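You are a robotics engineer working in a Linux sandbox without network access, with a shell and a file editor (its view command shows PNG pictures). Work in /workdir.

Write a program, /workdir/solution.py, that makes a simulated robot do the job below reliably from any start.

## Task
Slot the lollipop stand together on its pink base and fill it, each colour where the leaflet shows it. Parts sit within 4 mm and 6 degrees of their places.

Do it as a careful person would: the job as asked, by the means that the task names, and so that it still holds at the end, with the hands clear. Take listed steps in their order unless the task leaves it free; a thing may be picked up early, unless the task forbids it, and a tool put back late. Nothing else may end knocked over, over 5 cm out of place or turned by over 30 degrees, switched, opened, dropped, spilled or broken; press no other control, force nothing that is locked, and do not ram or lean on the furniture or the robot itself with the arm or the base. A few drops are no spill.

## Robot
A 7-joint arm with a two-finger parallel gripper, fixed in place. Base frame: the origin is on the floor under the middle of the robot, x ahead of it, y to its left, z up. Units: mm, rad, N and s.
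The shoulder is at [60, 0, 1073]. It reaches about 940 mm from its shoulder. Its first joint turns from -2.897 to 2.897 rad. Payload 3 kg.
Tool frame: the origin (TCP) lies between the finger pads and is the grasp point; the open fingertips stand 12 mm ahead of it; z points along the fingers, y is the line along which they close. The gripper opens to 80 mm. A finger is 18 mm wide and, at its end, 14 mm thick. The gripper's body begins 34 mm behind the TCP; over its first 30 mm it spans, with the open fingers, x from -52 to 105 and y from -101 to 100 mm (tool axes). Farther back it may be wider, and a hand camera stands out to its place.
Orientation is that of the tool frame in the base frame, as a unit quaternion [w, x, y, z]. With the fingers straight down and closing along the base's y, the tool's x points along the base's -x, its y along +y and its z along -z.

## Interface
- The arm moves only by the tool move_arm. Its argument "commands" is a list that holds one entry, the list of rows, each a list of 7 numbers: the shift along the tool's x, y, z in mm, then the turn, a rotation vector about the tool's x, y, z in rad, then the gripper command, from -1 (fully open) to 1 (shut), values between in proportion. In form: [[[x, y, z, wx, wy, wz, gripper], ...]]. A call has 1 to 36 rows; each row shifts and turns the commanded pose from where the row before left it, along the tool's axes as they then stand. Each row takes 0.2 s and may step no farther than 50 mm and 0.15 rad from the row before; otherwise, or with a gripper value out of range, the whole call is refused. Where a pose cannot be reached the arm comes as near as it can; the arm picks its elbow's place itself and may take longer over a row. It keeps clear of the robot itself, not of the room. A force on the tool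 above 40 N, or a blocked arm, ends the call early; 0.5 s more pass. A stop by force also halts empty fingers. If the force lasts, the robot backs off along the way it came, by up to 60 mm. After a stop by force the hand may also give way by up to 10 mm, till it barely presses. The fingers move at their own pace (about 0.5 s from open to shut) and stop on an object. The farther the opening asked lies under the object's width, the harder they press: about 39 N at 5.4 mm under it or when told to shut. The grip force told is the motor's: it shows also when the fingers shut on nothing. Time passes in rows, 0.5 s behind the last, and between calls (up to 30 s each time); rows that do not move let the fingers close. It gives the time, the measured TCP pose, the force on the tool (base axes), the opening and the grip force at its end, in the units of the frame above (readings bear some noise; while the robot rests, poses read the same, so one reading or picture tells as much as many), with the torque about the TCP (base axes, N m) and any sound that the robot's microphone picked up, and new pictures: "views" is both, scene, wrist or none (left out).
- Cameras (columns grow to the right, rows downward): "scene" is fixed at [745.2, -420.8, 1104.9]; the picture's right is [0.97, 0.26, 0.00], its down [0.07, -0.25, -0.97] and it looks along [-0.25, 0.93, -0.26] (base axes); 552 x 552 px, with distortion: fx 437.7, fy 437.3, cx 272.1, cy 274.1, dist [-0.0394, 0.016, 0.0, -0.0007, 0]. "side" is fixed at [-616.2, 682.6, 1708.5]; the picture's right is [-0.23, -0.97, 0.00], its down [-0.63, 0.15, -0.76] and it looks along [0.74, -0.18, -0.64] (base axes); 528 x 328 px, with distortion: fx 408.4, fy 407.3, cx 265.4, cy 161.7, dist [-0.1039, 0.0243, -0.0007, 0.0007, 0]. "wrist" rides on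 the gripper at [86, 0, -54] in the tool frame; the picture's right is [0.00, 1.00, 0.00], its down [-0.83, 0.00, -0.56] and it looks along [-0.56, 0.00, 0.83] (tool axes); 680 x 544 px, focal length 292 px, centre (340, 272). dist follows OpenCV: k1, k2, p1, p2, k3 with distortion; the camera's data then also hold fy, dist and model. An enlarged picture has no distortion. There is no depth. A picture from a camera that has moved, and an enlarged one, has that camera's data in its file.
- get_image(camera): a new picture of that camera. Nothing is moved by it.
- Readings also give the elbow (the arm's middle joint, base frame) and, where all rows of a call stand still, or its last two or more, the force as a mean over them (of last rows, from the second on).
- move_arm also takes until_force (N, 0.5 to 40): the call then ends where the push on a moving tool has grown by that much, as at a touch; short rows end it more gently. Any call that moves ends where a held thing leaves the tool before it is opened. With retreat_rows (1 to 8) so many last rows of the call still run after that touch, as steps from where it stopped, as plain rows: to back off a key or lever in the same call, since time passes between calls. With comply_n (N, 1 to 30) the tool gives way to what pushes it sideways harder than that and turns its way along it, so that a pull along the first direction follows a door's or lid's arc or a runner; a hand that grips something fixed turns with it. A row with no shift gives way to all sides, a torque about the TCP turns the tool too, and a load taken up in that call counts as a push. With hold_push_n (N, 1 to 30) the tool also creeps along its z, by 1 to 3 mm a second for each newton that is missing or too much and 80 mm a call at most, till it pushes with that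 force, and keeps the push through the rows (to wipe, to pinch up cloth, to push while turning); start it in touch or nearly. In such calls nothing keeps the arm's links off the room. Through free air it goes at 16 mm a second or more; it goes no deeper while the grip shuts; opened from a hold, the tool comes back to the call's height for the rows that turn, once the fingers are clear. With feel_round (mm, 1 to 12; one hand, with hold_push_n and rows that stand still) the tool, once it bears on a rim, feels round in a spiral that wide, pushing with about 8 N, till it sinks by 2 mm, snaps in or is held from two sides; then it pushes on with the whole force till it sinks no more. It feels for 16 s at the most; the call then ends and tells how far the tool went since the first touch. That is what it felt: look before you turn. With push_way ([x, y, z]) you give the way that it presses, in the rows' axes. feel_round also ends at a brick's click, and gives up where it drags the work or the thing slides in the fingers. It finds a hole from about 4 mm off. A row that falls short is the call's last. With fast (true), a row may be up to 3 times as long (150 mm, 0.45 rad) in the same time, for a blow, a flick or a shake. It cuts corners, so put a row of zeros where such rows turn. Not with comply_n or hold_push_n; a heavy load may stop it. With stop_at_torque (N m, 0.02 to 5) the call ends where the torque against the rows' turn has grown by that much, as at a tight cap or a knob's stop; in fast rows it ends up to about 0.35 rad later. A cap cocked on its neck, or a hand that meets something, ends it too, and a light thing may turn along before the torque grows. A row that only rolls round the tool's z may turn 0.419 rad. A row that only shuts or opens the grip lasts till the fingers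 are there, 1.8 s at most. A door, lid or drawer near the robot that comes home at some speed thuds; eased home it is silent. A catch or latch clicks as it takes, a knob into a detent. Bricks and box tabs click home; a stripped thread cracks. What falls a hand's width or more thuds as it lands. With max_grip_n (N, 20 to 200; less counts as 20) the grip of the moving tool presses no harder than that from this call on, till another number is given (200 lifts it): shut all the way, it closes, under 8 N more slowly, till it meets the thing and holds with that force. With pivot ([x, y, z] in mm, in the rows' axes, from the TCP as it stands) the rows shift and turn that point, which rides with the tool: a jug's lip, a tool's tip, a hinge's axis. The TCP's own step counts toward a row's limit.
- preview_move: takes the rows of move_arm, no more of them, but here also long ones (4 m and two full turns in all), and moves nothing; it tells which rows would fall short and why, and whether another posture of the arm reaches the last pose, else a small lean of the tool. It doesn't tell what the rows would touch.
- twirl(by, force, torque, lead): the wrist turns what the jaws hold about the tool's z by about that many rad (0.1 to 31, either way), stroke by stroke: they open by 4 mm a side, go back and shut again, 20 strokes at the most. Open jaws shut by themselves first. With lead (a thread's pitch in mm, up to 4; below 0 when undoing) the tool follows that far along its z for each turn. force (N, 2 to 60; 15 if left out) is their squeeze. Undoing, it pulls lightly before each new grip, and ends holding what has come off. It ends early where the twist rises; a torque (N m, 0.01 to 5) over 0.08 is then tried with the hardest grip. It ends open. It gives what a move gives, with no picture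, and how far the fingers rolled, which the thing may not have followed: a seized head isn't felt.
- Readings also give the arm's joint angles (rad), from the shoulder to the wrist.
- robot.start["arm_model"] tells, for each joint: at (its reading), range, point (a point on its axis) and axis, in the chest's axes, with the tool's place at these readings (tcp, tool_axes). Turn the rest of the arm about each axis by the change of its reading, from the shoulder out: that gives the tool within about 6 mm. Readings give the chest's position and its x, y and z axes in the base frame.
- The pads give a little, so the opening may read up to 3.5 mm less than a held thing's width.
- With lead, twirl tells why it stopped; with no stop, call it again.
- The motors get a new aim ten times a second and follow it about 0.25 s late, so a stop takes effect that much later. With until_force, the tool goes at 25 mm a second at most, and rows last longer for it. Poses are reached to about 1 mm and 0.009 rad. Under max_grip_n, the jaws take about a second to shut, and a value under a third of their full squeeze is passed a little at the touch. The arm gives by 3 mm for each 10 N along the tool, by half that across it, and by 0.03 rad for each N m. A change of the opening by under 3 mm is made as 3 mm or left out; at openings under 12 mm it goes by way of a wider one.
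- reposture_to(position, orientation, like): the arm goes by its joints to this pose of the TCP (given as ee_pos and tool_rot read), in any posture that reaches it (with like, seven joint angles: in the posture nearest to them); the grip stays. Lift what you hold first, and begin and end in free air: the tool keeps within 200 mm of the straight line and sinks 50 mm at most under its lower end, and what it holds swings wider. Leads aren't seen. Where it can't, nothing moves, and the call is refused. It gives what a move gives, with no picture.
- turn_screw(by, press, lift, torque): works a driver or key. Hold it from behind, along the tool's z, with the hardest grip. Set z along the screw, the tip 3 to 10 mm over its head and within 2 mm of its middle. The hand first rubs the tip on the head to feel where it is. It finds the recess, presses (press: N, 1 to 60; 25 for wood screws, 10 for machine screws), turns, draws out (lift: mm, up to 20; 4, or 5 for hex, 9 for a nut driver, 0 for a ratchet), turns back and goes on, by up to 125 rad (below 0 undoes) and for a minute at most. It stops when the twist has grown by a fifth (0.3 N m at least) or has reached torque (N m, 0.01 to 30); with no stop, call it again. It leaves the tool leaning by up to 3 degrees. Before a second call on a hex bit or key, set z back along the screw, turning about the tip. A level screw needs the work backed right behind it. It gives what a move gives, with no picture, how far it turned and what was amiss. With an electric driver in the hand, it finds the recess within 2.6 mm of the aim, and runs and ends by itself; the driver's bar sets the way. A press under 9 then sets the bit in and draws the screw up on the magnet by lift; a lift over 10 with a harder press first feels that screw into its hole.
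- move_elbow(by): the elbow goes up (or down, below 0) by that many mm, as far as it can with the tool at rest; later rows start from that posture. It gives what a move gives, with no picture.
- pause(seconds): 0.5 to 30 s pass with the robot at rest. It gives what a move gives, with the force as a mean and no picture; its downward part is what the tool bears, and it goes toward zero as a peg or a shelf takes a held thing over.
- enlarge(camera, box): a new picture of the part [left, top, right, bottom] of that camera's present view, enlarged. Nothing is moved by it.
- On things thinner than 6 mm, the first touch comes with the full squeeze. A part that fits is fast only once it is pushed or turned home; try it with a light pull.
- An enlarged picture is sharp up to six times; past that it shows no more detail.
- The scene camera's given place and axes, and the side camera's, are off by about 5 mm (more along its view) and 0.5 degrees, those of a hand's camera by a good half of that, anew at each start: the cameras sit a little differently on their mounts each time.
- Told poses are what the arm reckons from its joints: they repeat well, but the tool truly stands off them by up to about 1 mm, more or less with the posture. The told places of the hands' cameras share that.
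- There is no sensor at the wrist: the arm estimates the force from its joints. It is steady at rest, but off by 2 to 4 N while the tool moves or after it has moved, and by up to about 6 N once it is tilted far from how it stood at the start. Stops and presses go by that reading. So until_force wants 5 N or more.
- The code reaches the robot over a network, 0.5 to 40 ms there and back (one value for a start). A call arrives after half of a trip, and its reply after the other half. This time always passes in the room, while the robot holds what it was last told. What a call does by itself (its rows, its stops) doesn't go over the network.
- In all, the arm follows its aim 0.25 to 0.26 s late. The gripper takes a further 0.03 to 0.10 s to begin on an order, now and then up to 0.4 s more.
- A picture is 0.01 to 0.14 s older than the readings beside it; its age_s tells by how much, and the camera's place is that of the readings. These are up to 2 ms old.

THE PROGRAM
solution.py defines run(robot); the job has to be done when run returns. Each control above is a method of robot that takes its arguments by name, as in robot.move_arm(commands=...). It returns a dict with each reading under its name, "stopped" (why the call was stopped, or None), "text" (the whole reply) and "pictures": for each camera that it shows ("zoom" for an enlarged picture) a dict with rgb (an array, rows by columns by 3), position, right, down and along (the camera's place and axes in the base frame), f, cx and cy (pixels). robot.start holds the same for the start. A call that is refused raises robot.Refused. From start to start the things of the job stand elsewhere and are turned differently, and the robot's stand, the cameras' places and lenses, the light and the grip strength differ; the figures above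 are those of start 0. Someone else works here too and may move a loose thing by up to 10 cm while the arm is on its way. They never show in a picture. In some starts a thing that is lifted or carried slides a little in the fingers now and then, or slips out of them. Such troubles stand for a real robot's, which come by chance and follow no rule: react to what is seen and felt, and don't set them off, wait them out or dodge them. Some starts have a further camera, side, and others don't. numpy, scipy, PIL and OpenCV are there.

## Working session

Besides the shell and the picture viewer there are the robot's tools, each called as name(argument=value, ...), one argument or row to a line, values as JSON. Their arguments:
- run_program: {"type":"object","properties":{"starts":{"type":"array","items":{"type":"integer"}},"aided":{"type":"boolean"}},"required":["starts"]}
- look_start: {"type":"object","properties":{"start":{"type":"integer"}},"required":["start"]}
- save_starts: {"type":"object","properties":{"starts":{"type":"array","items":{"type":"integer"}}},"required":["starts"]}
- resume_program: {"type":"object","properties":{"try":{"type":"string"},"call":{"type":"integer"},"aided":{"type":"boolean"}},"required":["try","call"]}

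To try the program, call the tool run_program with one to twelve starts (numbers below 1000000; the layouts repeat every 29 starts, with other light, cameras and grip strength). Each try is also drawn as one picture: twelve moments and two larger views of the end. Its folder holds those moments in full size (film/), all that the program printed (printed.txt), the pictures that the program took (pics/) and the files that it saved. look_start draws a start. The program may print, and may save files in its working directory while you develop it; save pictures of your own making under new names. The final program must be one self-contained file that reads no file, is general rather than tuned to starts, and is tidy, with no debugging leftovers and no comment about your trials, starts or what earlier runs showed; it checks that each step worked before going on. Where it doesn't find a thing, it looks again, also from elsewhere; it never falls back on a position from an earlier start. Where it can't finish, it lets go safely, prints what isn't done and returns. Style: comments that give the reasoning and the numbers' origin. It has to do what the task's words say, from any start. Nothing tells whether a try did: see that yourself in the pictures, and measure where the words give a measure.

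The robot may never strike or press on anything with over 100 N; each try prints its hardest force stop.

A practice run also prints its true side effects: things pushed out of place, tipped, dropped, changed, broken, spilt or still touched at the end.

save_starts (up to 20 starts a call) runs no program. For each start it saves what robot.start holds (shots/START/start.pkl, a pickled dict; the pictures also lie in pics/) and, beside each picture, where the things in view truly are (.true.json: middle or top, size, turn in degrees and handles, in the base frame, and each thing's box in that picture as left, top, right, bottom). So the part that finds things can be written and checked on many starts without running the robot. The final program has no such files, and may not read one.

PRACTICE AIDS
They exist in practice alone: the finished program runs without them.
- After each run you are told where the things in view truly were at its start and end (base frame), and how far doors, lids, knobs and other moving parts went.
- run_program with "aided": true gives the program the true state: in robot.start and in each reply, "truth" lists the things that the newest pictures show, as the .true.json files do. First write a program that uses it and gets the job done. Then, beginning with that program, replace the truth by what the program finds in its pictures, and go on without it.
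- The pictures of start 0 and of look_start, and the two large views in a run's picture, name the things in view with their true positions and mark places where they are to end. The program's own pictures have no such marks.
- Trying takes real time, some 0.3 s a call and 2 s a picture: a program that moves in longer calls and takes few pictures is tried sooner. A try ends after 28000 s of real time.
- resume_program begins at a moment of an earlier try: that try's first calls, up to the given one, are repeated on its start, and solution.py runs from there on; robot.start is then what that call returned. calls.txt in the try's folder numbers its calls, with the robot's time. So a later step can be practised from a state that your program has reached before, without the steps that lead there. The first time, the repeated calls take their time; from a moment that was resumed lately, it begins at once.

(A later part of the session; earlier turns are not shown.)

```bash
cd /workdir && cat src/f_arm.py src/g_planning.py src/h_stand.py
```

```text
# ---------------------------------------------------------------------------------------------------------------------
# Driving the robot
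# ---------------------------------------------------------------------------------------------------------------------

class Arm:
    """The robot's controls in terms of poses. Rows add up on the commanded pose, so that is tracked here as aim."""

    def __init__(self, robot):
        self.robot, self.kinematics, self.camera = robot, Kinematics(robot.start), Camera()
        self.aim = np.eye(4)
        self.read(robot.start)
        self.width = self.opening

    def read(self, reading):
        w, x, y, z = reading["tool_rot"]
        self.tool = shift(reading["ee_pos"]) @ turn(Rotation.from_quat([x, y, z, w]).as_rotvec())
        self.posture, self.opening = np.array(reading["joint angles"]), reading["opening"]
        self.force, self.stopped = np.array(reading["force"]), reading["stopped"]
        distance, angle = apart(self.aim, self.tool)
        self.short = bool(self.stopped) or distance > 4 or angle > 0.03
        if self.short:
            self.aim = self.tool

    def pass_through(self, poses, **options):
        """One row for each pose, and a last one in which the arm comes to rest."""
        grip = float(np.clip(1 - self.width / 40, -1, 1))
        for batch in np.array_split(poses, 1 + (len(poses) - 1) // 35):
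            steps = [inv(a) @ b for a, b in zip([self.aim, *batch], [*batch, batch[-1]])]
            rows = [[*step[:3, 3].tolist(), *turn_of(step).tolist(), grip] for step in steps]
            reading = self.robot.move_arm(commands=[rows], **options)
            self.aim = batch[-1]
            self.read(reading)
            if self.short:
                break

    def move(self, goal, step=15, **options):
        """A straight move, in rows of step mm."""
        distance, angle = apart(self.aim, goal)
        count = max(1, int(np.ceil(max(distance / step, angle / 0.08))))
        change = inv(self.aim) @ goal
        self.pass_through([self.aim @ shift(share * change[:3, 3]) @ turn(share * turn_of(change))
                           for share in np.linspace(0, 1, count + 1)[1:]], **options)

    def swing_to(self, posture):
        """Takes the tool along the curve that it makes when all joints turn evenly, at 3/4 of a row's limits."""
        if np.any(np.greater(apart(self.aim, self.tool), (1.5, 0.014))):  # more than the arm's own error: left by a stop
            self.aim = self.tool
        rough = self.kinematics.forward(np.linspace(self.posture, posture, 11))[0]
        pace = np.max([apart(a, b) for a, b in zip(rough, rough[1:])] / np.array([37, 0.11]))
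        self.pass_through(self.kinematics.forward(np.linspace(self.posture, posture, 2 + int(10 * pace))[1:])[0])

    def reposture(self, posture):
        """Rows leave the elbow to the arm, so it may have to be set. Where that is refused, it stays as it is."""
        goal = self.kinematics.forward(posture)[0][0]
        x, y, z, w = Rotation.from_matrix(goal[:3, :3]).as_quat().tolist()
        with contextlib.suppress(self.robot.Refused):
            reading = self.robot.reposture_to(position=goal[:3, 3].tolist(), orientation=[w, x, y, z],
                                              like=posture.tolist())
            self.aim = goal
            self.read(reading)

    def set_fingers(self, width):
        self.width = min(width, 80)
        self.move(self.aim)

    def picture(self):
        return self.robot.get_image(camera="wrist")["pictures"]["wrist"]

    def view_of(self, picture):
        return View(picture, self.camera, moved(self.tool, [PALM, *finger_boxes(self.opening)]))

    def look(self):
        return self.view_of(self.picture())

    def look_closely(self, view, points):
        """An enlarged view of the points, from where the given view was taken."""
        pixels, size = view.project(points), np.array(view.rgb.shape[1::-1])
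        low, high = np.clip(pixels.min(0) - [90, 35], 0, size - 60), np.clip(pixels.max(0) + [90, 35], 60, size)
        reply = self.robot.enlarge(camera="wrist", box=[int(bound) for bound in (*low, *high)])
        return self.view_of(reply["pictures"]["zoom"])

    def balance_white(self):
        """Sets the camera's gains so that the white shanks of the open fingers come out grey."""
        view = self.look()
        shanks = np.array([[[10, s * (self.opening / 2 + out + back / 3), -back] for back in range(16, 30, 2)]
                           for s in (1, -1) for out in (8, 10, 12)])
        white = np.median(view.sample(view.project(carry(self.tool, shanks))), (0, 1))
        gains = self.camera.gains / white
        self.camera.gains = np.float32(gains / gains.min())


# ---------------------------------------------------------------------------------------------------------------------
# Planning grips and routes
# ---------------------------------------------------------------------------------------------------------------------

IMPOSSIBLE = 1000.0
STAND_OFF = 60.0  # the hand comes in and leaves along its fingers by this much
BALL_WIDTH, BALL_AHEAD = 26.0, 4.5  # a ball sinks into the pads' grooves; held this far out, the tips clear the table
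ROBOT_STAND = [box(-130, 150, -100, 100, 0, 1000), box(-400, -130, -300, 300, 0, 2000)]  # column and camera pole


def crowding(room, least, ample):
    """A cost that grows as the room shrinks from ample to least."""
    return np.where(room < least, IMPOSSIBLE, 3 * np.clip((ample - room) / (ample - least), 0, 1) ** 2)


def raised(pose, height):
    return shift(height * Z) @ pose


def backed(tool, distance=STAND_OFF):
    return tool @ shift(-distance * Z)


def spread_over(poses, balls):
    """Centres (poses, balls, 3) and radii of balls that ride with each of the poses."""
    poses = np.array(poses)
    return balls[:, :3] @ poses[:, :3, :3].transpose(0, 2, 1) + poses[:, None, :3, 3], balls[:, 3]


def tools_round(point, azimuth, tilts):
    """Tool poses at a point, from all sides, with the fingers closing along a level line."""
    return [shift(point) @ turn((azimuth + aside * DEG) * Z) @ turn(tilt * DEG * Y) @ DOWN
            for aside in range(0, 360, 15) for tilt in tilts]


def grips_to_fit(thing):
    """Cost, tool pose and width of each grip in which the hand camera sees what has to be slotted in."""
    if isinstance(thing.shape, Lollipop):
        # By the ball, the stick slanting towards the camera: its tip is then seen, and the hand keeps off the card.
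        stick = -thing.pose[:3, 2]
        for tool in tools_round(thing.pose[:3, 3], heading(stick), range(-54, 55, 9)):
            x, y, z = stick @ tool[:3, :3]
            slant = np.arctan2(x, z) / DEG
            if abs(y) < 0.55 and 30 < slant < 58:
                yield ((slant - 45) / 14) ** 2 + (y / 0.45) ** 2, backed(tool, BALL_AHEAD), BALL_WIDTH
        return
    if thing.shape is SIDE:  # by the two edges of its post, so that the camera faces the panel
        spots = [(cost, shift(POST_X, 0, SIDE_HEIGHT - depth) @ turn(s * np.pi / 2 * Z))
                 for s in (1, -1) for cost, depth in ((0, 26), (0.5, 17))]
        width, leans = POST_WIDTH, (0, 12, 24, 36, -12, -24)
    else:  # from above and off the middle, so that the camera looks down past the near end
        width, heights, offsets = ((RAIL_WIDTH, (15, 18), (28, 5, 50)) if thing.shape is RAIL
                                   else (CARD_THICKNESS, (CARD_HEIGHT - 20, CARD_HEIGHT - 10), (40, 60)))
        spots = [(abs(x - offsets[0]) / 30 + 0.5 * (z > heights[0]), turn(angle * Z) @ shift(-x, 0, z))
                 for x in offsets for z in heights for angle in (0, np.pi)]
        leans = (0, 12, 24, -12, -24)
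    for (cost, spot), lean in itertools.product(spots, leans):
        tool = thing.pose @ spot @ DOWN @ turn(-lean * DEG * Y)
        if room_round(*spread_over([tool], HAND_BALLS), thing.boxes)[0] > 4:
            yield cost + (lean / 30) ** 2, tool, width


def grips_to_shift(thing):
    """As above, for merely laying a thing elsewhere. Any grip on a lollipop will do that keeps off its frill."""
    if not isinstance(thing.shape, Lollipop):
        yield from grips_to_fit(thing)
        return
    stick = -thing.pose[:3, 2]
    for tool in tools_round(thing.pose[:3, 3], heading(stick), range(-36, 37, 12)):
        sideways, steepness = abs(stick @ tool[:3, 1]), -tool[2, 2]
        if sideways < 0.55:
            yield 2 * sideways + 3 * (1 - steepness), backed(tool, BALL_AHEAD), BALL_WIDTH
        if sideways < 0.05:
            yield 4 + 6 * (1 - steepness), shift((STICK_START + 12) * stick) @ backed(tool, 6), 2 * STICK_RADIUS


def alike_poses(shape, pose):
    """The poses in which a shape fills the same room."""
    count = 24 if isinstance(shape, Lollipop) else 1 if shape is SIDE else 2
    return [pose @ turn(2 * np.pi * k / count * Z) for k in range(count)]


def nearest_alike(shape, pose, near):
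    if isinstance(shape, Lollipop):
        return shift(pose[:3, 3]) @ swing(near[:3, 2], pose[:3, 2]) @ shift(-near[:3, 3]) @ near
    return min(alike_poses(shape, pose), key=lambda alike: apart(alike, near)[1])


class Reach(typing.NamedTuple):
    """How the hand takes or leaves a thing."""
    cost: float = IMPOSSIBLE
    tool: np.ndarray = None
    width: float = 0.0  # of the thing between the pads
    gap: float = 0.0  # of the open fingers
    rise: float = 0.0  # that lifts the thing clear of all else
    empty: np.ndarray = None  # posture from which the empty hand moves in
    laden: np.ndarray = None  # posture with the thing lifted


def cheapest(reaches):
    return sorted(reaches, key=lambda reach: reach.cost)


class Planner:
    """Plans over the scene's table, among the given things."""

    def __init__(self, kinematics, scene, things):
        self.kinematics, self.scene, self.things = kinematics, scene, things
        self.boxes, self.floor = ROBOT_STAND + boxes_of(things), scene.table_height

    def room(self, centres, radii):
        return np.minimum(room_round(centres, radii, self.boxes), (centres[..., 2] - radii).min(1) - self.floor)

    def rise_for(self, shape, pose):
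        rises = np.arange(40, 141, 10)
        rooms = self.room(*spread_over([raised(pose, rise) for rise in rises], shape.balls))
        return rises[np.argmax(rooms >= min(20, rooms.max()))]

    def for_hand(self, tool, width, rise, cost=0.0):
        """Weighs a pose of the hand alone. Its tips may come close to the table, whose height is known well."""
        way = [backed(tool, distance) for distance in (0, 12, 25, 40, STAND_OFF)]
        way += [raised(tool, height) for height in np.linspace(0, rise, 5)[1:]]
        cost += crowding(self.room(*spread_over(way, HAND_BALLS)).min(), 4, 16)
        reaches = [Reach()]
        for gap, risk in ((round(width + 14), 0), (round(width + 7), 1)) if cost < IMPOSSIBLE else ():
            fingers = room_round(*spread_over(way, hand_balls(gap)[len(HAND_BALLS):]), self.boxes).min()
            tips = min(pose[2, 3] - np.abs(pose[2, :3]) @ half for pose, half, _ in moved(tool, finger_boxes(gap)))
            risk += crowding(fingers, 0.5, 7) + crowding(tips - self.floor, -1, 1.5)
            reaches.append(Reach(cost + risk, tool, width, gap, rise))
            if risk < 1:
                break
        return cheapest(reaches)[0]

    def for_arm(self, reach, near=None):
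        """Adds the best posture of the arm, if need be one near a given posture, and its cost."""
        postures = self.kinematics.postures(reach.tool) if reach.cost < IMPOSSIBLE else []
        if len(postures):
            rooms = self.room(*self.kinematics.arm_balls(postures)[1:])
            costs = self.kinematics.strain(postures) + crowding(rooms, 8, 45)
            if near is not None:  # swinging the wrist over makes for a long carry
                costs += 0.3 * np.abs(postures[:, 4] - near[4])
            for index in np.argsort(costs)[:12:4]:
                empty, laden = (self.kinematics.follow(postures[index], end)
                                for end in (backed(reach.tool), raised(reach.tool, reach.rise)))
                if costs[index] < IMPOSSIBLE and empty is not None and laden is not None:
                    return reach._replace(cost=reach.cost + costs[index], empty=empty, laden=laden)
        return Reach()

    def delivery(self, shape, hold, width, goals, posture, bound=IMPOSSIBLE):
        """The best way to leave a thing at one of alike goals, given its pose in the tool frame."""
        best, rise = Reach(), self.rise_for(shape, goals[0])
        for reach in cheapest(self.for_hand(goal @ inv(hold), width, rise) for goal in goals):
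            if reach.cost < min(best.cost, bound):
                best = cheapest([best, self.for_arm(reach, posture)])[0]
        return best

    def picks(self, thing, grips):
        """The grips for which the hand has room. A thing that lies under another is taken only if need be."""
        lifted = spread_over([raised(thing.pose, height) for height in (3, 6, 10, 15)], thing.shape.balls)
        covered = room_round(*lifted, boxes_of(t for t in self.things if isinstance(t.shape, Part))).min() < -1.5
        rise = self.rise_for(thing.shape, thing.pose)
        return cheapest(self.for_hand(tool, width, rise, cost + 3 * covered) for cost, tool, width in grips)

    def transfer(self, thing, picks, goals, bound=IMPOSSIBLE):
        """The best of the picks for bringing the thing to a goal, with the cost of the whole."""
        best = Reach()
        for pick in picks:
            pick = self.for_arm(pick) if pick.cost < bound else pick
            if pick.cost < bound:
                hold = inv(pick.tool) @ thing.pose
                drop = self.delivery(thing.shape, hold, pick.width, goals, pick.laden, bound - pick.cost)
                total = pick.cost + drop.cost
                if total < bound:
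                    best, bound = pick._replace(cost=total), total - 0.3  # a smaller gain is not worth the search
        return best

    def fitting(self, thing, goal):
        return self.transfer(thing, self.picks(thing, grips_to_fit(thing)), alike_poses(thing.shape, goal))

    def free_spots(self, thing):
        """Cost and pose of unlike ways for the thing to lie on the table in easy reach, the roomy and near ones first."""
        flat = shift(*-thing.pose[:2, 3], 0) @ lying(thing, self.floor)
        spots = [shift(self.kinematics.shoulder * [1, 1, 0] + radius * level(azimuth * DEG)) @ turn(yaw * DEG * Z) @ flat
                 for radius in range(380, 760, 45) for azimuth in range(-150, 150, 5) for yaw in range(0, 360, 45)]
        spots = np.array([spot for spot in spots if self.scene.from_edge(spot[:3, 3]) > 55
                          and min(map(self.scene.from_edge, carry(spot, thing.shape.feet))) > 45])
        rooms = room_round(*spread_over(spots, thing.shape.balls), self.boxes)
        costs = crowding(rooms, 15, 55) + norm(spots[:, :3, 3] - thing.pose[:3, 3], axis=1) / 300
        while costs.min() < IMPOSSIBLE:
            best = np.argmin(costs)
            yield costs[best], spots[best]
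            unlike = np.abs(spots - spots[best])
            costs[(unlike[:, :3, :3].max((1, 2)) < 0.1) & (unlike[:, :3, 3].max(1) < 80)] = IMPOSSIBLE

    def shifting(self, thing, goal, later):
        """The pick and the spot for laying a thing where the later planner can best take it for its goal."""
        picks = cheapest(self.for_arm(pick) for pick in self.picks(thing, grips_to_shift(thing)))[:12]
        least, best = IMPOSSIBLE, (Reach(), None)
        for cost, spot in itertools.islice(later.free_spots(thing), 60):
            if picks[0].cost + cost + 2.5 > least:  # leaving it and taking it again cost that much at best
                break
            cost += min(later.fitting(Thing(thing.shape, spot), goal).cost, 8)  # at worst it is shifted once more
            pick = self.transfer(thing, picks, [spot], least - cost)
            if pick.cost + cost < least:
                least, best = pick.cost + cost, (pick, spot)
        return best

    def rooms_along(self, postures, balls):
        """The room round arm, hand and load at every 10 mm or so of moves from each posture to the next."""
        ends = spread_over(self.kinematics.forward(postures)[0], balls)[0]
        counts = 2 + norm(np.diff(ends, axis=0), axis=2).max(1) // 10
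        dense = np.vstack([np.linspace(a, b, int(count)) for a, b, count in zip(postures, postures[1:], counts)])
        tools, centres, radii = self.kinematics.arm_balls(dense)
        return np.minimum(self.room(*spread_over(tools, balls)), self.room(centres, radii))

    def route(self, start, goal, balls):
        """Postures from start to goal. The TCP goes round the shoulder, as low as is clear, so nothing can fall far."""
        ends = self.kinematics.forward([start, goal])[0][:, :3, 3] - self.kinematics.shoulder
        count = 2 + int(np.abs(goal - start).max() / 0.8)
        radii, azimuths, heights = (np.linspace(*pair, count) for pair in (norm(ends[:, :2], axis=1), heading(ends.T),
                                                                           ends[:, 2]))
        wanted = min(22, *(self.rooms_along(np.array([end, end]), balls)[0] - 3 for end in (start, goal)))
        best_room, best = -np.inf, None
        for rise in (None, 0, 40, 80, 120, 170, 230):
            points = np.c_[radii * np.cos(azimuths), radii * np.sin(azimuths),
                           heights if rise is None else np.full(count, heights.max() + rise)]
            between = self.kinematics.bend_to(np.linspace(start, goal, count), points + self.kinematics.shoulder)
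            postures = np.array([start, *(p for p in between if min(norm(p - start), norm(p - goal)) > 0.03), goal])
            room = self.rooms_along(postures, balls).min()
            if room > best_room:
                best_room, best = room, postures
            if room >= wanted:
                break
        if best_room < min(wanted, 6):
            raise Retry("there is no clear way")
        return [p for a, b in zip(best, best[1:]) for p in np.linspace(a, b, 2 + int(np.abs(b - a).max() / 0.9))[1:]]


# ---------------------------------------------------------------------------------------------------------------------
# The stand. Its frame is the base's: seen from the front, x runs to the right and y to the back.
# ---------------------------------------------------------------------------------------------------------------------

SLOT_FLOOR = BASE_HEIGHT - SLOT_DEPTH


class Place:
    """Where a part belongs, the places that bear it, and the thing that sits there."""

    def __init__(self, name, shape, pose, bearers):
        self.name, self.shape, self.pose, self.bearers, self.thing = name, shape, pose, bearers, None


class Stand:
    def __init__(self, base, rows):
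        """places are in the order of the leaflet's steps."""
        self.base, self.rest = base, base.pose
        sides = [Place(name + " side", SIDE, shift(x, 0, SLOT_FLOOR) @ turn(np.pi / 2 * Z), [])
                 for name, x in (("left", -SLOT_X), ("right", SLOT_X))]
        rails = [Place(name + " rail", RAIL, shift(0, y, SLOT_FLOOR + height - RAIL_NOTCH), sides)
                 for name, (y, height) in zip(("back", "front"), SEATS)]
        card = Place("header card", CARD, shift(0, FORK_X, SLOT_FLOOR + FORK_FLOOR - CARD_NOTCH), sides)
        holes = [Place(f"{colour} lollipop in the {rail.name}", LOLLIPOPS[colour],
                       rail.pose @ shift(x, 0, RAIL_HEIGHT - HOLE_DEPTH + STICK_END), [rail])
                 for rail, row in zip(rails, rows) for x, colour in zip(HOLE_XS, row)]
        self.places = [*sides, *rails[::-1], card, *holes]  # the low rail first: it spaces the sides for the high one

    @property
    def things(self):
        return [self.base] + [place.thing for place in self.places if place.thing]

    def due(self, place):
        """The pose that a part has in a stand without play."""
        return self.base.pose @ place.pose

    def opening(self, place):
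        """The pose in which a part meets its bearers as they stand: a side can lean by 4 degrees in its slot."""
        due = self.due(place)
        foot = carry(due, place.shape.feet.mean(0) + RAIL_NOTCH * Z)
        offsets = [carry(bearer.thing.pose @ inv(self.due(bearer)), foot) - foot for bearer in place.bearers]
        return shift(np.mean(offsets, 0) * [1, 1, 0]) @ due if offsets else due

    def empty(self):
        return [place for place in self.places if not place.thing]

    def coming(self, place):
        """Stand-ins for the parts that will have been added by the time this place is filled."""
        return [Thing(other.shape, self.due(other)) for other in self.empty()[:self.empty().index(place)]]

    def leaning(self):
        """The places of sides that lean by over a degree. From 2.4 degrees on they no longer right themselves."""
        return [place for place in self.places if place.shape is SIDE and place.thing
                and abs(place.thing.pose[:3, 2] @ self.base.pose[:3, 0]) > 1.2 * DEG]

    def shift_to(self, pose):
        change = pose @ inv(self.base.pose)
        for thing in self.things:
            thing.pose = change @ thing.pose

    def fit(self, views, scene):
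        """Brings the poses of base, sides and rails up to date. False if the stand is not seen where it was."""
        self.shift_to(self.rest)
        places = [place for place in self.places if place.thing and place.shape in (SIDE, RAIL)]
        frame = [self.base] + [place.thing for place in places]
        whole = np.array([1.5, 1.5, 1, 0.003, 0.003, 0.008])

        def arrange(values):
            base = self.rest @ shift((values[:6] * whole)[:3]) @ turn((values[:6] * whole)[3:])
            return [base] + [base @ place.pose @ (shift(0.4 * a, 0.3 * b, 0) @ turn(0.03 * c * X) if place.shape is SIDE
                                                  else shift(1.5 * a, 0.5 * b, 0.4 * c))
                             for place, (a, b, c) in zip(places, values[6:].reshape(-1, 3))]

        fit = Fit([thing.shape for thing in frame], views, arrange, 3 + 3 * len(frame), boxes_of(scene.things, frame))
        if fit.share > 0.5:
            self.shift_to(fit.pose)
            for thing, pose in zip(frame, fit.poses):
                thing.pose = pose
        return fit.share > 0.5
```

```bash
cd /workdir && cat src/i_job.py
```

```text
# ---------------------------------------------------------------------------------------------------------------------
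# The job
# ---------------------------------------------------------------------------------------------------------------------

TOUCH = 9.0  # N; the force reading is off by up to 4 N on the move
AWKWARD = 4.5  # a dearer grip than this is so cramped that the thing is better laid elsewhere first
PATIENCE = 30  # steps without a further place being filled


class Job:
    def __init__(self, robot):
        self.arm, self.scene, self.stand = Arm(robot), Scene(), None
        self.held, self.hold = None, None  # the thing in the hand and its pose in the tool frame
        self.pick, self.origin = None, None  # how and from what pose it was taken
        self.trouble = None  # the last Retry, until things have been looked at again
        self.way_is_clear = self.approved = False

    def planner(self, but=(), also=()):
        things = [thing for thing in (*self.scene.things, *also) if thing not in (*but, self.held)]
        return Planner(self.arm.kinematics, self.scene, things)

    @property
    def base(self):
        return self.scene.all(BASE)[0]

    def loose(self, shape):
        return [thing for thing in self.scene.all(shape) if thing not in self.stand.things]

    # Moving ----------------------------------------------------------------------------------------------------------

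    def check_hold(self):
        if self.held:
            self.held.pose = self.arm.tool @ self.hold
            if self.arm.opening < 0.4 * self.pick.width:
                lost, self.held = self.held, None
                self.scene.things.remove(lost)
                raise Retry(f"the {lost.shape.name} has slipped out")

    def move(self, goal, **options):
        self.arm.move(goal, **options)
        self.check_hold()

    def travel(self, posture):
        balls = hand_balls(round(self.arm.opening))
        if self.held:
            load = self.held.shape.balls
            balls = np.vstack([balls, np.c_[carry(self.hold, load[:, :3]), load[:, 3]]])
        for waypoint in self.planner().route(self.arm.posture, posture, balls):
            self.arm.swing_to(waypoint)
            if not self.arm.stopped and (self.arm.short or np.abs(self.arm.posture - waypoint).max() > 0.35):
                self.arm.reposture(waypoint)
            self.check_hold()
            if self.arm.short:
                raise Retry("the arm was stopped on its way")

    # Looking ---------------------------------------------------------------------------------------------------------

    def look_down(self, point, yaw=0, tilt=0.1):
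        """A list of one view of a point, or of none. It is taken from over shoulder height, above all on a table."""
        shoulder, planner = self.arm.kinematics.shoulder, self.planner()
        out = (point - shoulder) * [1, 1, 0]
        for radius in np.arange(np.clip(norm(out), 520, 850), 400, -40):
            tool = (shift(shoulder + radius * unit(out) + 30 * Z) @ turn((heading(out) + yaw * DEG) * Z)
                    @ shift((330 * tilt - 150) * X) @ turn(tilt * Y) @ DOWN)  # the point is then in mid picture
            reach = planner.for_arm(planner.for_hand(backed(tool, -STAND_OFF), 66, 0))
            if reach.cost < AWKWARD:
                self.travel(reach.empty)
                return [self.arm.look()]
        return []

    def look_round(self, point):
        """Views of a point from the left, from above and from the right."""
        return self.look_down(point, -80, 0.2) + self.look_down(point, 0, 0.5) + self.look_down(point, 80, 0.2)

    def beside(self, point, degrees, radius=600):
        """A point at a handy distance from the shoulder, that much further round it."""
        shoulder = self.arm.kinematics.shoulder
        return shoulder + radius * level(heading(point - shoulder) + degrees * DEG)

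    def find_base(self):
        """Turns from where the hand is until the base is seen, and learns the camera's place and the table from it."""
        first = self.arm.tool[:3, 3]
        for aside in (0, 30, 60, -30, 90, -60, 120, -90, -120):
            for eye, direction in base_rays(self.look_down(self.beside(first, aside))):
                middle = eye + 400 * direction / max(-direction[2], 0.3)  # at about a table's height
                self.arm.balance_white()  # again, since the fingers take on some of the colour of what is under them
                views = [view for aside in (-50, -25, 0, 25) for view in self.look_down(self.beside(middle, aside))]
                views += self.look_round(middle)
                rays = base_rays(views)
                middle = meeting_point(rays) if len(rays) > 1 else middle
                for top in Plan(views, middle, 200, middle[2]).matches(["pink"], rectangle(236, 156),
                                                                       rectangle(276, 196))[:1]:
                    base = Thing(BASE, raised(top, -BASE_HEIGHT))
                    for _ in range(2):
                        fit = calibrate(self.arm.camera, base, views)
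                        base.pose = fit.pose
                    if fit.good:
                        self.scene.things, self.scene.table_height = [base], base.pose[2, 3]
                        self.scene.table_outline = Plan(views, middle, 900, base.pose[2, 3]).table_outline()
                        return views
                    self.arm.camera.offset = np.eye(4)
        raise Stuck("the pink base was not found")

    def complete_scene(self, views):
        """Finds what is not known yet, looking from further places for as long as something is missing."""
        self.scene.find_missing(views)
        for aside, radius in ((-25, 700), (20, 700), (-50, 600), (0, 500), (45, 600), (0, 850)):
            if not self.scene.missing():
                break
            views = views[-3:] + self.look_round(self.beside(self.base.middle, aside, radius))
            self.scene.find_missing(views)

    def survey(self):
        self.arm.set_fingers(80)
        self.arm.balance_white()
        views = self.find_base()
        self.complete_scene(views)
        for leaflet in self.scene.all(LEAFLET):
            rows = read_leaflet(leaflet, views) or read_leaflet(leaflet, self.look_round(carry(leaflet.pose, 150 * X)))
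            if rows:
                self.choose_front()
                self.stand = Stand(self.base, rows)
                return
        raise Stuck("the leaflet could not be read")

    def choose_front(self):
        """The base is the same both ways round. The stand faces the arm, and failing that the lollipops."""
        sweets = np.mean([thing.middle for thing in self.scene.things if isinstance(thing.shape, Lollipop)], 0)
        front = unit(self.arm.kinematics.shoulder - self.base.middle) + 0.6 * unit(sweets - self.base.middle)
        self.base.pose = min(alike_poses(BASE, self.base.pose), key=lambda pose: pose[:3, 1] @ front)

    def look_again(self):
        """Forgets whatever is no longer where it was, and finds it anew."""
        self.arm.set_fingers(80)
        views = self.trouble.views + self.look_round(self.arm.tool[:3, 3])
        self.stand.fit(views, self.scene)
        for thing in [thing for thing in self.scene.things if thing not in self.stand.things]:
            fit = fit_things([thing], views, 2, 0.02, boxes_of(self.scene.things, [thing]))
            if self.scene.gone(thing, thing.pose, views) or (fit.samples > 60 and not fit.good):
                self.scene.things.remove(thing)
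        self.complete_scene(views)
        self.trouble, self.way_is_clear = None, False

    def fit_stand(self, views):
        if not self.stand.fit(views, self.scene):
            raise Retry("the stand is not where it was")

    def fit_held(self, view, just_taken=False):
        """Measures the thing's pose in the hand. The pads fix it across them; along them it can slide and pivot."""
        shape, tool, screens = self.held.shape, self.arm.tool, boxes_of(self.scene.things, [self.held])
        by_ball = self.pick.width == BALL_WIDTH  # a ball turns every way, but cannot go far and still be held
        turns = np.array([0.04] * 3 if by_ball else [0.01, 0.03, 0.01])
        if by_ball:  # how far off its tip is has to be told from sizes, so a pixel's error counts
            view = self.arm.look_closely(view, carry(self.held.pose, [BALL_RADIUS * Z, -STICK_END * Z]))

        def fit_from(pose, doubt):
            along = 2 * (min(doubt, 0.75) if by_ball else doubt)
            return fit_things([Thing(shape, pose)], [view], (along, 1, along), turns * doubt, screens, tool)

        fit = fit_from(self.held.pose, 1 if just_taken else 0.15)
        if fit.support < 0.7:
            down = unit(carry(turn(-turn_of(tool)), -Z) * [1, 0, 1])
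            guesses = np.array([tool @ shift(slide * down) @ turn(pivot * DEG * Y) @ self.hold
                                for slide in range(0, 9 if by_ball else 41, 4) for pivot in range(-60, 61, 3)])
            filled = colour_share([view], np.array([carry(pose, shape.inside) for pose in guesses]), shape.colour, [])
            guesses = guesses[2::6] if by_ball else [*guesses[20::82], *guesses[np.argsort(-filled)[:24:2]]]
            fits = [fit_from(self.held.pose, 1)] + [fit_from(fit_from(pose, 3).pose, 1) for pose in guesses]
            fit = max([fit] + fits, key=lambda other: other.good * (other.support + 0.1 * (other is fit)))
        if not fit.good:
            raise Retry(f"the {shape.name} is not seen in the hand")
        self.held.pose, self.hold = fit.pose, inv(tool) @ fit.pose

    # Taking and leaving ----------------------------------------------------------------------------------------------

    def take(self, thing, pick):
        self.arm.set_fingers(pick.gap)
        self.travel(pick.empty)
        tool = pick.tool
        for distance in (20, 0):  # it may be moved at any time, so it is looked at before each leg
            view = self.arm.look()
            fit = self.scene.locate(thing, [view], (2.5, 2.5, 0.7), (0.015, 0.015, 0.04))
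            if fit.support < 0.7:
                fit = max(fit, self.scene.locate(thing, [view], 4, 0.08), key=lambda fit: fit.closeness * fit.good)
            change = fit.pose @ inv(thing.pose)
            if not fit.good or self.scene.gone(thing, fit.pose, [view]):
                self.move(backed(tool))
                raise Retry(f"the {thing.shape.name} is not where it was", view)
            tool = shift(carry(change, tool[:3, 3])) @ turn(turn_of(change) * Z) @ shift(-tool[:3, 3]) @ tool
            thing.pose = fit.pose
            self.move(backed(tool, distance), step=5, until_force=TOUCH)
            if apart(self.arm.tool, backed(tool, distance))[0] > 4:
                self.move(backed(tool))
                raise Retry(f"something is in the way to the {thing.shape.name}")
        self.arm.set_fingers(0)
        if abs(self.arm.opening - pick.width) > min(4, 0.6 * pick.width):
            self.arm.set_fingers(pick.gap)
            self.move(backed(tool))
            raise Retry(f"the fingers missed the {thing.shape.name}")
        self.held, self.hold, self.pick, self.origin = thing, inv(self.arm.tool) @ thing.pose, pick, thing.pose
        self.move(raised(self.arm.aim, pick.rise), step=8)
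        self.fit_held(self.arm.look(), just_taken=True)

    def release(self, gap):
        self.held.pose, self.held = self.arm.tool @ self.hold, None
        self.arm.set_fingers(gap)
        self.move(backed(self.arm.aim), step=8)

    def delivery(self, pose):
        shape = self.held.shape
        return self.planner().delivery(shape, self.hold, self.pick.width, alike_poses(shape, pose), self.arm.posture)

    def put_down(self, *spots):
        """Sets the held thing down: at a given spot if that can be done, else at a free one or where it came from."""
        free = () if self.held.shape in (SIDE, CARD) else itertools.islice(self.planner().free_spots(self.held), 40)
        for spot in itertools.chain(spots, (spot for _, spot in free), [self.origin]):
            drop = self.delivery(spot)
            if drop.cost < IMPOSSIBLE:
                self.travel(drop.laden)
                with contextlib.suppress(Retry):  # unseen, it is still set down by touch
                    self.fit_held(self.arm.look())
                tool = nearest_alike(self.held.shape, spot, self.held.pose) @ inv(self.hold)
                self.move(raised(tool, self.arm.tool[2, 3] - tool[2, 3]))
                self.move(tool, step=3, until_force=TOUCH)
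                self.release(drop.gap)
                return
        raise Stuck(f"there is no room for the {self.held.shape.name}")

    # Slotting in -----------------------------------------------------------------------------------------------------

    def misfit(self, goal):
        """How far each foot of the held thing is from its place."""
        return carry(self.held.pose, self.held.shape.feet) - carry(goal, self.held.shape.feet)

    def sight(self, place):
        """Measures the held thing and the stand in one picture, so that the camera's errors cancel. Gives the goal."""
        view = self.arm.look()
        self.fit_held(view)
        self.fit_stand([view])
        return nearest_alike(place.shape, self.stand.opening(place), self.held.pose)

    def hover(self, place, aside):
        """Brings the feet just over their place. The hand turns only in steps of half a degree, so that comes first."""
        for _ in range(3):
            goal = self.sight(place)
            above = shift(aside * np.cross(Z, self.arm.tool[:3, 1])) @ raised(goal, place.shape.entry + 4)
            if np.all(np.less(apart(self.held.pose, above), (5, 1.5 * DEG))):
                break
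            self.move(above @ inv(self.hold), step=8)
        for _ in range(3):
            off = self.misfit(above).mean(0)
            if np.all(np.abs(off) < [0.55, 0.55, 1.5]):
                break
            self.move(shift(-off) @ self.arm.aim, step=5)
        return goal

    def lower(self, goal):
        self.move(raised(self.arm.aim, -self.misfit(goal)[:, 2].mean() - 2), step=2, until_force=TOUCH)

    def seat(self, place):
        drop = self.delivery(self.stand.due(place))
        if drop.cost >= IMPOSSIBLE:
            raise Retry(f"the grip does not suit the {place.name}")
        self.travel(drop.laden)
        for aside in (0, 1, -1, 2, -2):  # along the line of sight, where a picture tells least
            self.lower(self.hover(place, aside * place.shape.play))
            heights = self.misfit(self.sight(place))[:, 2]
            if heights.max() < 2.8:
                break
            self.move(raised(self.arm.aim, place.shape.entry + 4 - heights.min()))
        else:
            self.move(raised(self.arm.aim, drop.rise - place.shape.entry))
            raise Retry(f"the {place.name} does not go in")
        tool = raised(self.arm.tool, 0.3)  # takes the strain off it
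        if isinstance(place.shape, Lollipop):  # its hole has 4.5 degrees of play: it is leant back, not left to topple
            pivot = shift(carry(self.held.pose, (HOLE_DEPTH / 2 - STICK_END) * Z))
            leaning = (self.base.pose @ turn(-4 * DEG * X))[:3, 2]
            tool = pivot @ swing(self.held.pose[:3, 2], leaning) @ inv(pivot) @ tool
        self.move(tool, step=2)
        place.thing = self.held
        self.release(drop.gap)
        place.thing.pose = nearest_alike(place.shape, place.thing.pose, self.stand.due(place))
        self.fit_stand([self.arm.look()])

    def straighten(self, place):
        """Stands a side up between the fingers. They stop 2 mm short of it, since letting go of a grip can tip it."""
        post, planner = self.stand.due(place) @ shift(POST_X, 0, SIDE_HEIGHT - 8), self.planner()
        reach = cheapest(planner.for_arm(planner.for_hand(post @ turn(angle * Z) @ DOWN @ turn(lean * DEG * Y), 30, 0,
                                                          (lean / 30) ** 2), self.arm.posture)
                         for angle in (0, np.pi) for lean in range(-48, 49, 12))[0]
        if reach.cost >= IMPOSSIBLE:
            raise Stuck(f"the {place.name} leans and cannot be reached")
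        self.arm.set_fingers(reach.gap)
        self.travel(reach.empty)
        self.move(reach.tool, step=5, until_force=TOUCH)
        self.arm.set_fingers(10)
        self.arm.robot.pause(seconds=1)
        self.arm.set_fingers(reach.gap)
        self.move(backed(reach.tool))
        self.fit_stand([self.arm.look()])

    # The steps -------------------------------------------------------------------------------------------------------

    def lay_elsewhere(self, thing, place):
        """Lays a thing where it can be taken when its place's turn has come. False if no way to do so is found."""
        pick, spot = self.planner([thing]).shifting(thing, self.stand.due(place),
                                                    self.planner([thing], self.stand.coming(place)))
        if spot is not None:
            self.take(thing, pick)
            self.put_down(spot)
        return spot is not None

    def clear_the_way(self):
        """Goes through the job in thought. What the growing stand would put out of reach is laid elsewhere now."""
        used = []
        for place in self.stand.empty():
            goal, coming = self.stand.due(place), self.stand.coming(place)
            costs = {thing: self.planner([thing, *used], coming).fitting(thing, goal).cost
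                     for thing in self.loose(place.shape) if thing not in used}
            for thing in sorted(costs, key=costs.get)[:1]:
                used.append(thing)
                if costs[thing] > AWKWARD and place.shape not in (SIDE, CARD):
                    self.lay_elsewhere(thing, place)
        self.way_is_clear = True

    def fill(self, place):
        picks = {thing: self.planner([thing]).fitting(thing, self.stand.due(place))
                 for thing in self.loose(place.shape)}
        if not picks:
            raise Retry(f"no {place.shape.name} is to be seen")
        thing = min(picks, key=lambda thing: picks[thing].cost)
        if picks[thing].cost < IMPOSSIBLE:
            self.take(thing, picks[thing])
            self.seat(place)
        elif not any(self.lay_elsewhere(thing, place) for thing in picks):
            raise Stuck(f"the {place.shape.name} cannot be reached")

    def inspect(self):
        self.arm.set_fingers(80)
        self.fit_stand(self.look_round(self.base.middle))
        self.approved = not self.stand.leaning()

    def step(self):
        if self.held:
            self.put_down()
        elif not self.stand:
            self.survey()
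        elif self.trouble:
            self.look_again()
        elif self.stand.leaning():
            self.straighten(self.stand.leaning()[0])
        elif not self.way_is_clear:
            self.clear_the_way()
        elif self.stand.empty():
            self.fill(self.stand.empty()[0])
        else:
            self.inspect()

    def do(self):
        fewest, steps = np.inf, 0
        while not self.approved:
            try:
                self.step()
            except Retry as trouble:
                print("Trying again:", trouble)
                self.trouble = trouble
            left = len(self.stand.empty()) if self.stand else np.inf
            fewest, steps = (left, 0) if left < fewest else (fewest, steps + 1)
            if steps > PATIENCE:
                raise Stuck("the same step keeps failing")


def run(robot):
    job = Job(robot)
    try:
        job.do()
    except Stuck as trouble:
        print("Not finished:", trouble)
```

```bash
cd /workdir && cat dev/overlay.py tools.py cr.py show.py; cat dev/t_held.py; ls runs | tail -20
```

```text
# ======== DEV OVERLAY ========
import pickle,time,traceback
np.set_printoptions(precision=1,suppress=True,linewidth=220)
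_L=open('log.txt','w');_J=[None];_N=[0];_TR=[[]];_T=[0];_C=[0]
def _log(*a): print('%5.0f c%-3d'%(_T[0],_C[0]),*a,file=_L,flush=True)
def _wrap(cls,name,before=None,after=None):
    f=getattr(cls,name)
    def g(self,*a,**k):
        if before: before(self,*a,**k)
        r=f(self,*a,**k)
        if after: after(self,r,*a,**k)
        return r
    setattr(cls,name,g)
class _Rob:
    def __init__(s,r): s.r=r;s.start=r.start;s.Refused=r.Refused
    def __getattr__(s,n):
        def g(**k):
            _C[0]+=1
            try: r=getattr(s.r,n)(**k)
            except s.Refused as e: _log('REFUSED',n,e);raise
            _T[0]=r.get('time_s',_T[0])
            if r.get('truth') and r.get('pictures'): _TR[0]=r['truth']
            ex={a:b for a,b in r.items() if a not in('stopped','text','time_s','ee_pos','tool_rot','force','ft_torque','opening','grip_force','joint angles','elbow','chest position','chest axes','pictures','truth','age_s') and 'mean' not in a and 'joints allow' not in a and a!='taken' and not a.startswith('stopped')}
            if r.get('stopped') or ex: _log('   !',n,(r.get('stopped') or '').replace('the force on the tool changed by as much as was asked','TOUCH').split('; the commanded')[0][:150],ex,r.get('force'),r.get('opening'))
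            return r
        return g
_CEN={'base':[0,0,12],'side':[0,0,87.5],'rail':[0,0,11],'card':[0,0,46],'panel holder':[0,0,13],'drilled block':[0,0,14],'leaflet':[0,96,133]}
def _err(t):
    c=carry(t.pose,_CEN.get(t.shape.name,[0,0,-31.8]))
    e=[(c-x['centre'],x['tilt']) for x in _TR[0] if t.shape.name in x['name']]
    return min(e,key=lambda v:norm(v[0])) if e else ''
def _saw(self,v,pic):
    j=_J[0];_N[0]+=1;v.n=_N[0]
    pickle.dump(dict(pic={k:x for k,x in pic.items() if k!='rgb'},png=cv2.imencode('.png',pic['rgb'])[1],tool=self.tool,opening=self.opening,posture=self.posture,gains=self.camera.gains,offset=self.camera.offset,
      things=[(t.shape.name,t.pose,t is j.held) for t in j.scene.things],h=j.scene.table_height,outline=j.scene.table_outline,truth=_TR[0]),open('v%03d.pkl'%v.n,'wb'))
_wrap(Arm,'view_of',after=_saw)
_ft=fit_things;_Q=[0]
def fit_things(things,views,*a,**k):
    f=_ft(things,views,*a,**k)
    if not _Q[0]: _log('    fit',things[0].shape.name[:6],len(things),'v',[v.n for v in views],'sup %.2f col %.2f n %d'%(f.support,f.colour,f.samples),'d',Thing(things[0].shape,f.pose).middle-things[0].middle,turn_of(f.pose@inv(things[0].pose))/DEG,'err',*_err(Thing(things[0].shape,f.pose)))
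    return f
def _q(v):
    def g(*a,**k): _Q[0]=v
    return g
def _fm(s,r,v): _Q[0]=0;_log('found',len(s.things),'missing',s.missing(),'cpu %.0f'%time.process_time())
_wrap(Scene,'find_missing',_q(1),_fm)
_wrap(Job,'survey',after=lambda s,r:_log('gains',s.arm.camera.gains*10,'cam',s.arm.camera.offset[:3,3],'table %.1f'%s.scene.table_height,[p.name[0] for p in s.stand.places[5:]]))
_wrap(Job,'take',lambda s,t,p:_log('TAKE',t.shape.name,t.pose[:3,3],'cost %.1f gap %d rise %d'%(p.cost,p.gap,p.rise),'z',p.tool[:3,2]*10,'cpu %.0f'%time.process_time()))
_wrap(Job,'seat',lambda s,p:_log('SEAT',p.name))
_wrap(Job,'release',lambda s,*a:_log('RELEASE',s.arm.force))
_wrap(Job,'lay_elsewhere',lambda s,t,*a:_log('LAY',t.shape.name),lambda s,r,*a:_log('laid',r))
_wrap(Job,'straighten',lambda s,p:_log('STRAIGHTEN',p.name))
_wrap(Job,'look_again',lambda s,*a:_log('LOOK AGAIN'))
_wrap(Job,'hover',after=lambda s,g,p,h:_log('  hover',h,*(s.misfit(g)@s.base.pose[:3,:3]),'F',s.arm.force))
_wrap(Job,'lower',after=lambda s,r,g,*a:_log('  lower',*(s.misfit(g)@s.base.pose[:3,:3]),'F',s.arm.force@s.base.pose[:3,:3]))
def _sf(s,f,views,sc):
    _log('    stand v',[v.n for v in views],'share %.2f n %d'%(_LF[0].share,_LF[0].samples),'d',(s.base.pose-s.rest)[:3,3]@s.rest[:3,:3],*[f"{p.name[0]}{(p.thing.middle-Thing(p.shape,s.due(p)).middle)@s.rest[:3,:3]}t{(_err(p.thing) or '??')[1]}" for p in s.places[:4] if p.thing])
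_LF=[None];_wrap(Fit,'__init__',after=lambda s,*a:_LF.__setitem__(0,s))
_wrap(Stand,'fit',after=_sf)
_wrap(Job,'sight',after=lambda s,r,p:_log('  misfit',*(s.misfit(r)@s.base.pose[:3,:3])))
_wrap(Arm,'reposture',lambda s,q:np.abs(s.posture-q).max()>.7 and _log('   repost',(s.posture-q)*10,q*10))
_H=[None]
def _fh0(s,v,**k): _Q[0]=1;_H[0]=(s.hold,time.process_time());_FL.clear()
def _fh1(s,r,v,**k):
    _Q[0]=0;f=next(f for f in _FL if f.pose is s.held.pose)
    _log('    held',s.held.shape.name[:6],'v',_N[0],'sup %.2f first %.2f/%d'%(f.support,_FL[0].support,len(_FL)),'slid',(s.hold@inv(_H[0][0]))[:3,3],turn_of(s.hold@inv(_H[0][0]))/DEG,'err',*_err(s.held),'op',s.arm.opening)
_FL=[];_wrap(Fit,'__init__',after=lambda s,*a:_FL.append(s))
_wrap(Job,'fit_held',_fh0,_fh1)
_print=print
def print(*a,**k):
    if 'file' not in k: _Q[0]=0;_log('PRINT',*a)
    _print(*a,**k)
_wrap(Job,'__init__',after=lambda s,*a:_J.__setitem__(0,s))
_run=run
def run(robot):
    try: _run(_Rob(robot))
    except Exception as e: _log(traceback.format_exc());print('CRASH',repr(e)[:200])
    finally:
        _log('END',[(t['name'].split()[0][:3],t['tilt']) for t in _TR[0] if t.get('centre',[0,0,0])[2]>790 and any(k in t['name'] for k in('lolli','rail','side','header'))])
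        print('t',_T[0],'calls',_C[0],'pics',_N[0],'cpu %.0f'%time.process_time())
import pickle,json,glob,numpy as np
def truth(s):
    th={}
    for f in sorted(glob.glob(f'/workdir/shots/{s}/pics/*.true.json')):
        for t in json.load(open(f))['things']:
            th[(t['name'],tuple(t.get('centre',t.get('top',[]))))]=t
    return [t for k,t in sorted(th.items())]
def start(s):
    return pickle.load(open(f'/workdir/shots/{s}/start.pkl','rb'))
def montage(files,out,cols=3,scale=1.0):
    import cv2
    ims=[cv2.imread(f) if isinstance(f,str) else f for f in files]
    ims=[cv2.resize(i,None,fx=scale,fy=scale,interpolation=cv2.INTER_AREA if scale<1 else cv2.INTER_CUBIC) if scale!=1 else i for i in ims]
    h=max(i.shape[0] for i in ims);w=max(i.shape[1] for i in ims)
    cols=min(cols,len(ims))
    W=np.zeros((h*((len(ims)+cols-1)//cols),w*cols,3),np.uint8)
    for k,i in enumerate(ims): W[(k//cols)*h:(k//cols)*h+i.shape[0],(k%cols)*w:(k%cols)*w+i.shape[1]]=i
    cv2.imwrite(out,W)
def proj(P,X):
    d=np.asarray(X,float)-P['position'];z=d@P['along']
    return np.stack([P['cx']+P['f']*(d@P['right'])/z,P['cy']+P['f']*(d@P['down'])/z],-1)
def rectify(P,o,a,b,ra,rb,k,grid=10):
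    import cv2
    A,B=np.meshgrid(np.arange(ra[0],ra[1],1/k),np.arange(rb[1],rb[0],-1/k))
    uv=(proj(P,o+A[...,None]*a+B[...,None]*b)-.5).astype(np.float32)
    im=cv2.remap(P['rgb'][...,::-1].copy(),uv[...,0],uv[...,1],cv2.INTER_CUBIC)
    if grid:
        ov=im.copy()
        for x in range(int(np.ceil(ra[0]/grid))*grid,int(ra[1]),grid):
            u=int(round((x-ra[0])*k));cv2.line(ov,(u,0),(u,im.shape[0]),(255,0,0),1)
            if x%(2*grid)==0:
                for t in(im,ov):cv2.putText(t,str(x),(u-8,10),0,.35,(0,255,255),1)
        for y in range(int(np.ceil(rb[0]/grid))*grid,int(rb[1]),grid):
            v=int(round((rb[1]-y)*k));cv2.line(ov,(0,v),(im.shape[1],v),(255,0,0),1)
            if y%(2*grid)==0:
                for t in(im,ov):cv2.putText(t,str(y),(0,v+3),0,.35,(0,255,255),1)
        im=cv2.addWeighted(im,.75,ov,.25,0)
    return im
def ld(f): return pickle.load(open(f,'rb'))
def src(parts='abcde'):
    return ''.join(open(f).read() for f in sorted(glob.glob('/workdir/src/*.py')) if f.split('/')[-1][0] in parts)
def load(parts='abcdefghij'):
    import importlib,sys
    open('/tmp/sol_mod.py','w').write(src(parts));sys.path.insert(0,'/tmp');return importlib.import_module('sol_mod')
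def overlay(M,view,things,scale=1):
    import cv2
    im=cv2.resize(np.ascontiguousarray(view.raw[...,::-1]),None,fx=scale,fy=scale,interpolation=cv2.INTER_CUBIC)
    for t in things:
        s=M.Sighting(view,t.shape,t.pose,M.boxes_of(things,[t]))
        for p,o in zip(s.pixels,s.on_outline): cv2.circle(im,tuple(np.int32(((p+.5)*scale-.5)*16)),14,(0,0,0) if o else (255,0,255),-1,cv2.LINE_AA,4)
    return im
def run_dir(s): return sorted(glob.glob(f'/workdir/runs/*_start{s}'))[-1] if '_' not in str(s) else f'/workdir/runs/{s}'
def logged(M,s,n):
    import cv2
    D=ld(f'{run_dir(s)}/v{n:03d}.pkl');cam=M.Camera();cam.gains,cam.offset=D['gains'],D['offset']
    v=M.View(dict(D['pic'],rgb=cv2.imdecode(D['png'],1)),cam,M.moved(D['tool'],[M.PALM]+M.finger_boxes(D['opening'])))
    sh={x.name:x for x in [M.BASE,M.SIDE,M.RAIL,M.CARD,M.HOLDER,M.BLOCK,M.LEAFLET,*M.LOLLIPOPS.values()]}
    th=[M.Thing(sh[a],p) for a,p,h in D['things']];D['held']=next((t for t,x in zip(th,D['things']) if x[2]),None)
    return v,th,D
def job_from(M,s,n):
    v,th,D=logged(M,s,n)
    class R: start=globals()['start'](0);Refused=Exception
    j=M.Job(R);j.scene.things=th;j.scene.table_height=D['h'];j.scene.table_outline=D['outline']
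    j.arm.posture=D['posture'];j.arm.tool=j.arm.aim=D['tool'];j.arm.camera=v.camera;j.arm.opening=D['opening']
    j.stand=M.Stand(j.base,(['green','red','yellow'],['red','yellow','green']))
    for p in j.stand.places:
        for t in j.scene.all(p.shape):
            if M.norm(t.middle-M.Thing(p.shape,j.stand.due(p)).middle)<10 and t is not D['held']: p.thing=t
    if D['held']: j.held=D['held'];j.hold=M.inv(D['tool'])@j.held.pose
    return j,v,D
import sys;from tools import *
import cv2
M=load();ims=[]
for a in sys.argv[1:]:
    p=a.split(':');v,th,D=logged(M,p[0],int(p[1].rstrip('rh')))
    x0,y0,x1,y1,sc=map(float,p[2].split(',')) if len(p)>2 else (0,0,999,999,1)
    im=overlay(M,v,[] if p[1][-1]=='r' else [D['held']] if p[1][-1]=='h' else th,sc)[int(y0*sc):int(y1*sc),int(x0*sc):int(x1*sc)].copy();cv2.putText(im,p[0]+':'+p[1],(5,20),0,.7,(0,255,255),2);ims.append(im)
h=max(i.shape[0] for i in ims);cv2.imwrite('v/m.png',np.hstack([np.pad(i,((0,h-i.shape[0]),(0,4),(0,0))) for i in ims]))
import sys;from tools import *
import cv2
M=load();s=sys.argv[1];ims=[];sc=1.0
for a in sys.argv[2:]:
    if a.startswith('x'): sc=float(a[1:]);continue
    v,th,D=logged(M,s,int(a.rstrip('r')));im=overlay(M,v,[] if a.endswith('r') else th,sc);cv2.putText(im,a,(5,20),0,.7,(0,255,255),2);ims.append(im)
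montage(ims,'v/m.png',max(1,int(2100/(680*sc))))
# benchmark of the in-hand fit on logged just-taken views, with disturbed beliefs
import sys;sys.path.insert(0,'/workdir')
from tools import *
import cv2,re,time
np.set_printoptions(precision=1,suppress=True,linewidth=200)
M=load();from sol_mod import *
rng=np.random.default_rng(1)
for s in sys.argv[2:]:
    for n in re.findall(r'held (?:%s).* v (\d+) sup.*\n.*SEAT'%sys.argv[1],open(run_dir(s)+'/log.txt').read()):
        j,v,D=job_from(M,s,int(n));sh=j.held.shape;j.pick=Reach(width=BALL_WIDTH if isinstance(sh,Lollipop) else 30);h0=j.hold;t0=time.time()
        j.fit_held(v,True);ref=j.hold;f=fit_things([j.held],[v],.3,.005,[],D['tool'])
        c=carry(j.held.pose,{'side':[0,0,87.5],'rail':[0,0,11],'card':[0,0,46]}.get(sh.name,[0,0,-31.8]));x=min(D['truth'],key=lambda t:norm(c-t['centre']))
        out=[]
        for k in range(6):
            if isinstance(sh,Lollipop): j.hold=shift(rng.normal(size=3)*[2.5,.5,2.5])@shift(ref[:3,3])@turn(rng.normal(size=3)*.08)@shift(-ref[:3,3])@ref
            else: j.hold=turn(rng.normal()*.1*Y)@shift(rng.normal()*3,0,-rng.random()*(10 if sh is RAIL else 25))@ref
            j.held.pose=D['tool']@j.hold
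            try: j.fit_held(v,True);out.append(norm(carry(j.hold,sh.feet)-carry(ref,sh.feet),axis=1).max())
            except Retry: out.append(-1)
        print(s,n,sh.name[:3],'sup %.2f cl %.2f'%(f.support,f.closeness),'at',ref[:3,3],'err',c-x['centre'],'tilt %.1f'%(np.arccos(j.held.pose[2,2] if 0 else (D['tool']@ref)[2,2])/DEG-x['tilt']),np.array(out),'%.1fs'%(time.time()-t0))
019_start18
019_start2
020_start18
021_start1
021_start18
021_start2
021_start3
022_start1
022_start18
022_start3
023_start0
023_start18
023_start3
023_start4
024_start4
024_start5
024_start6
024_start7
024_start8
024_start9
```

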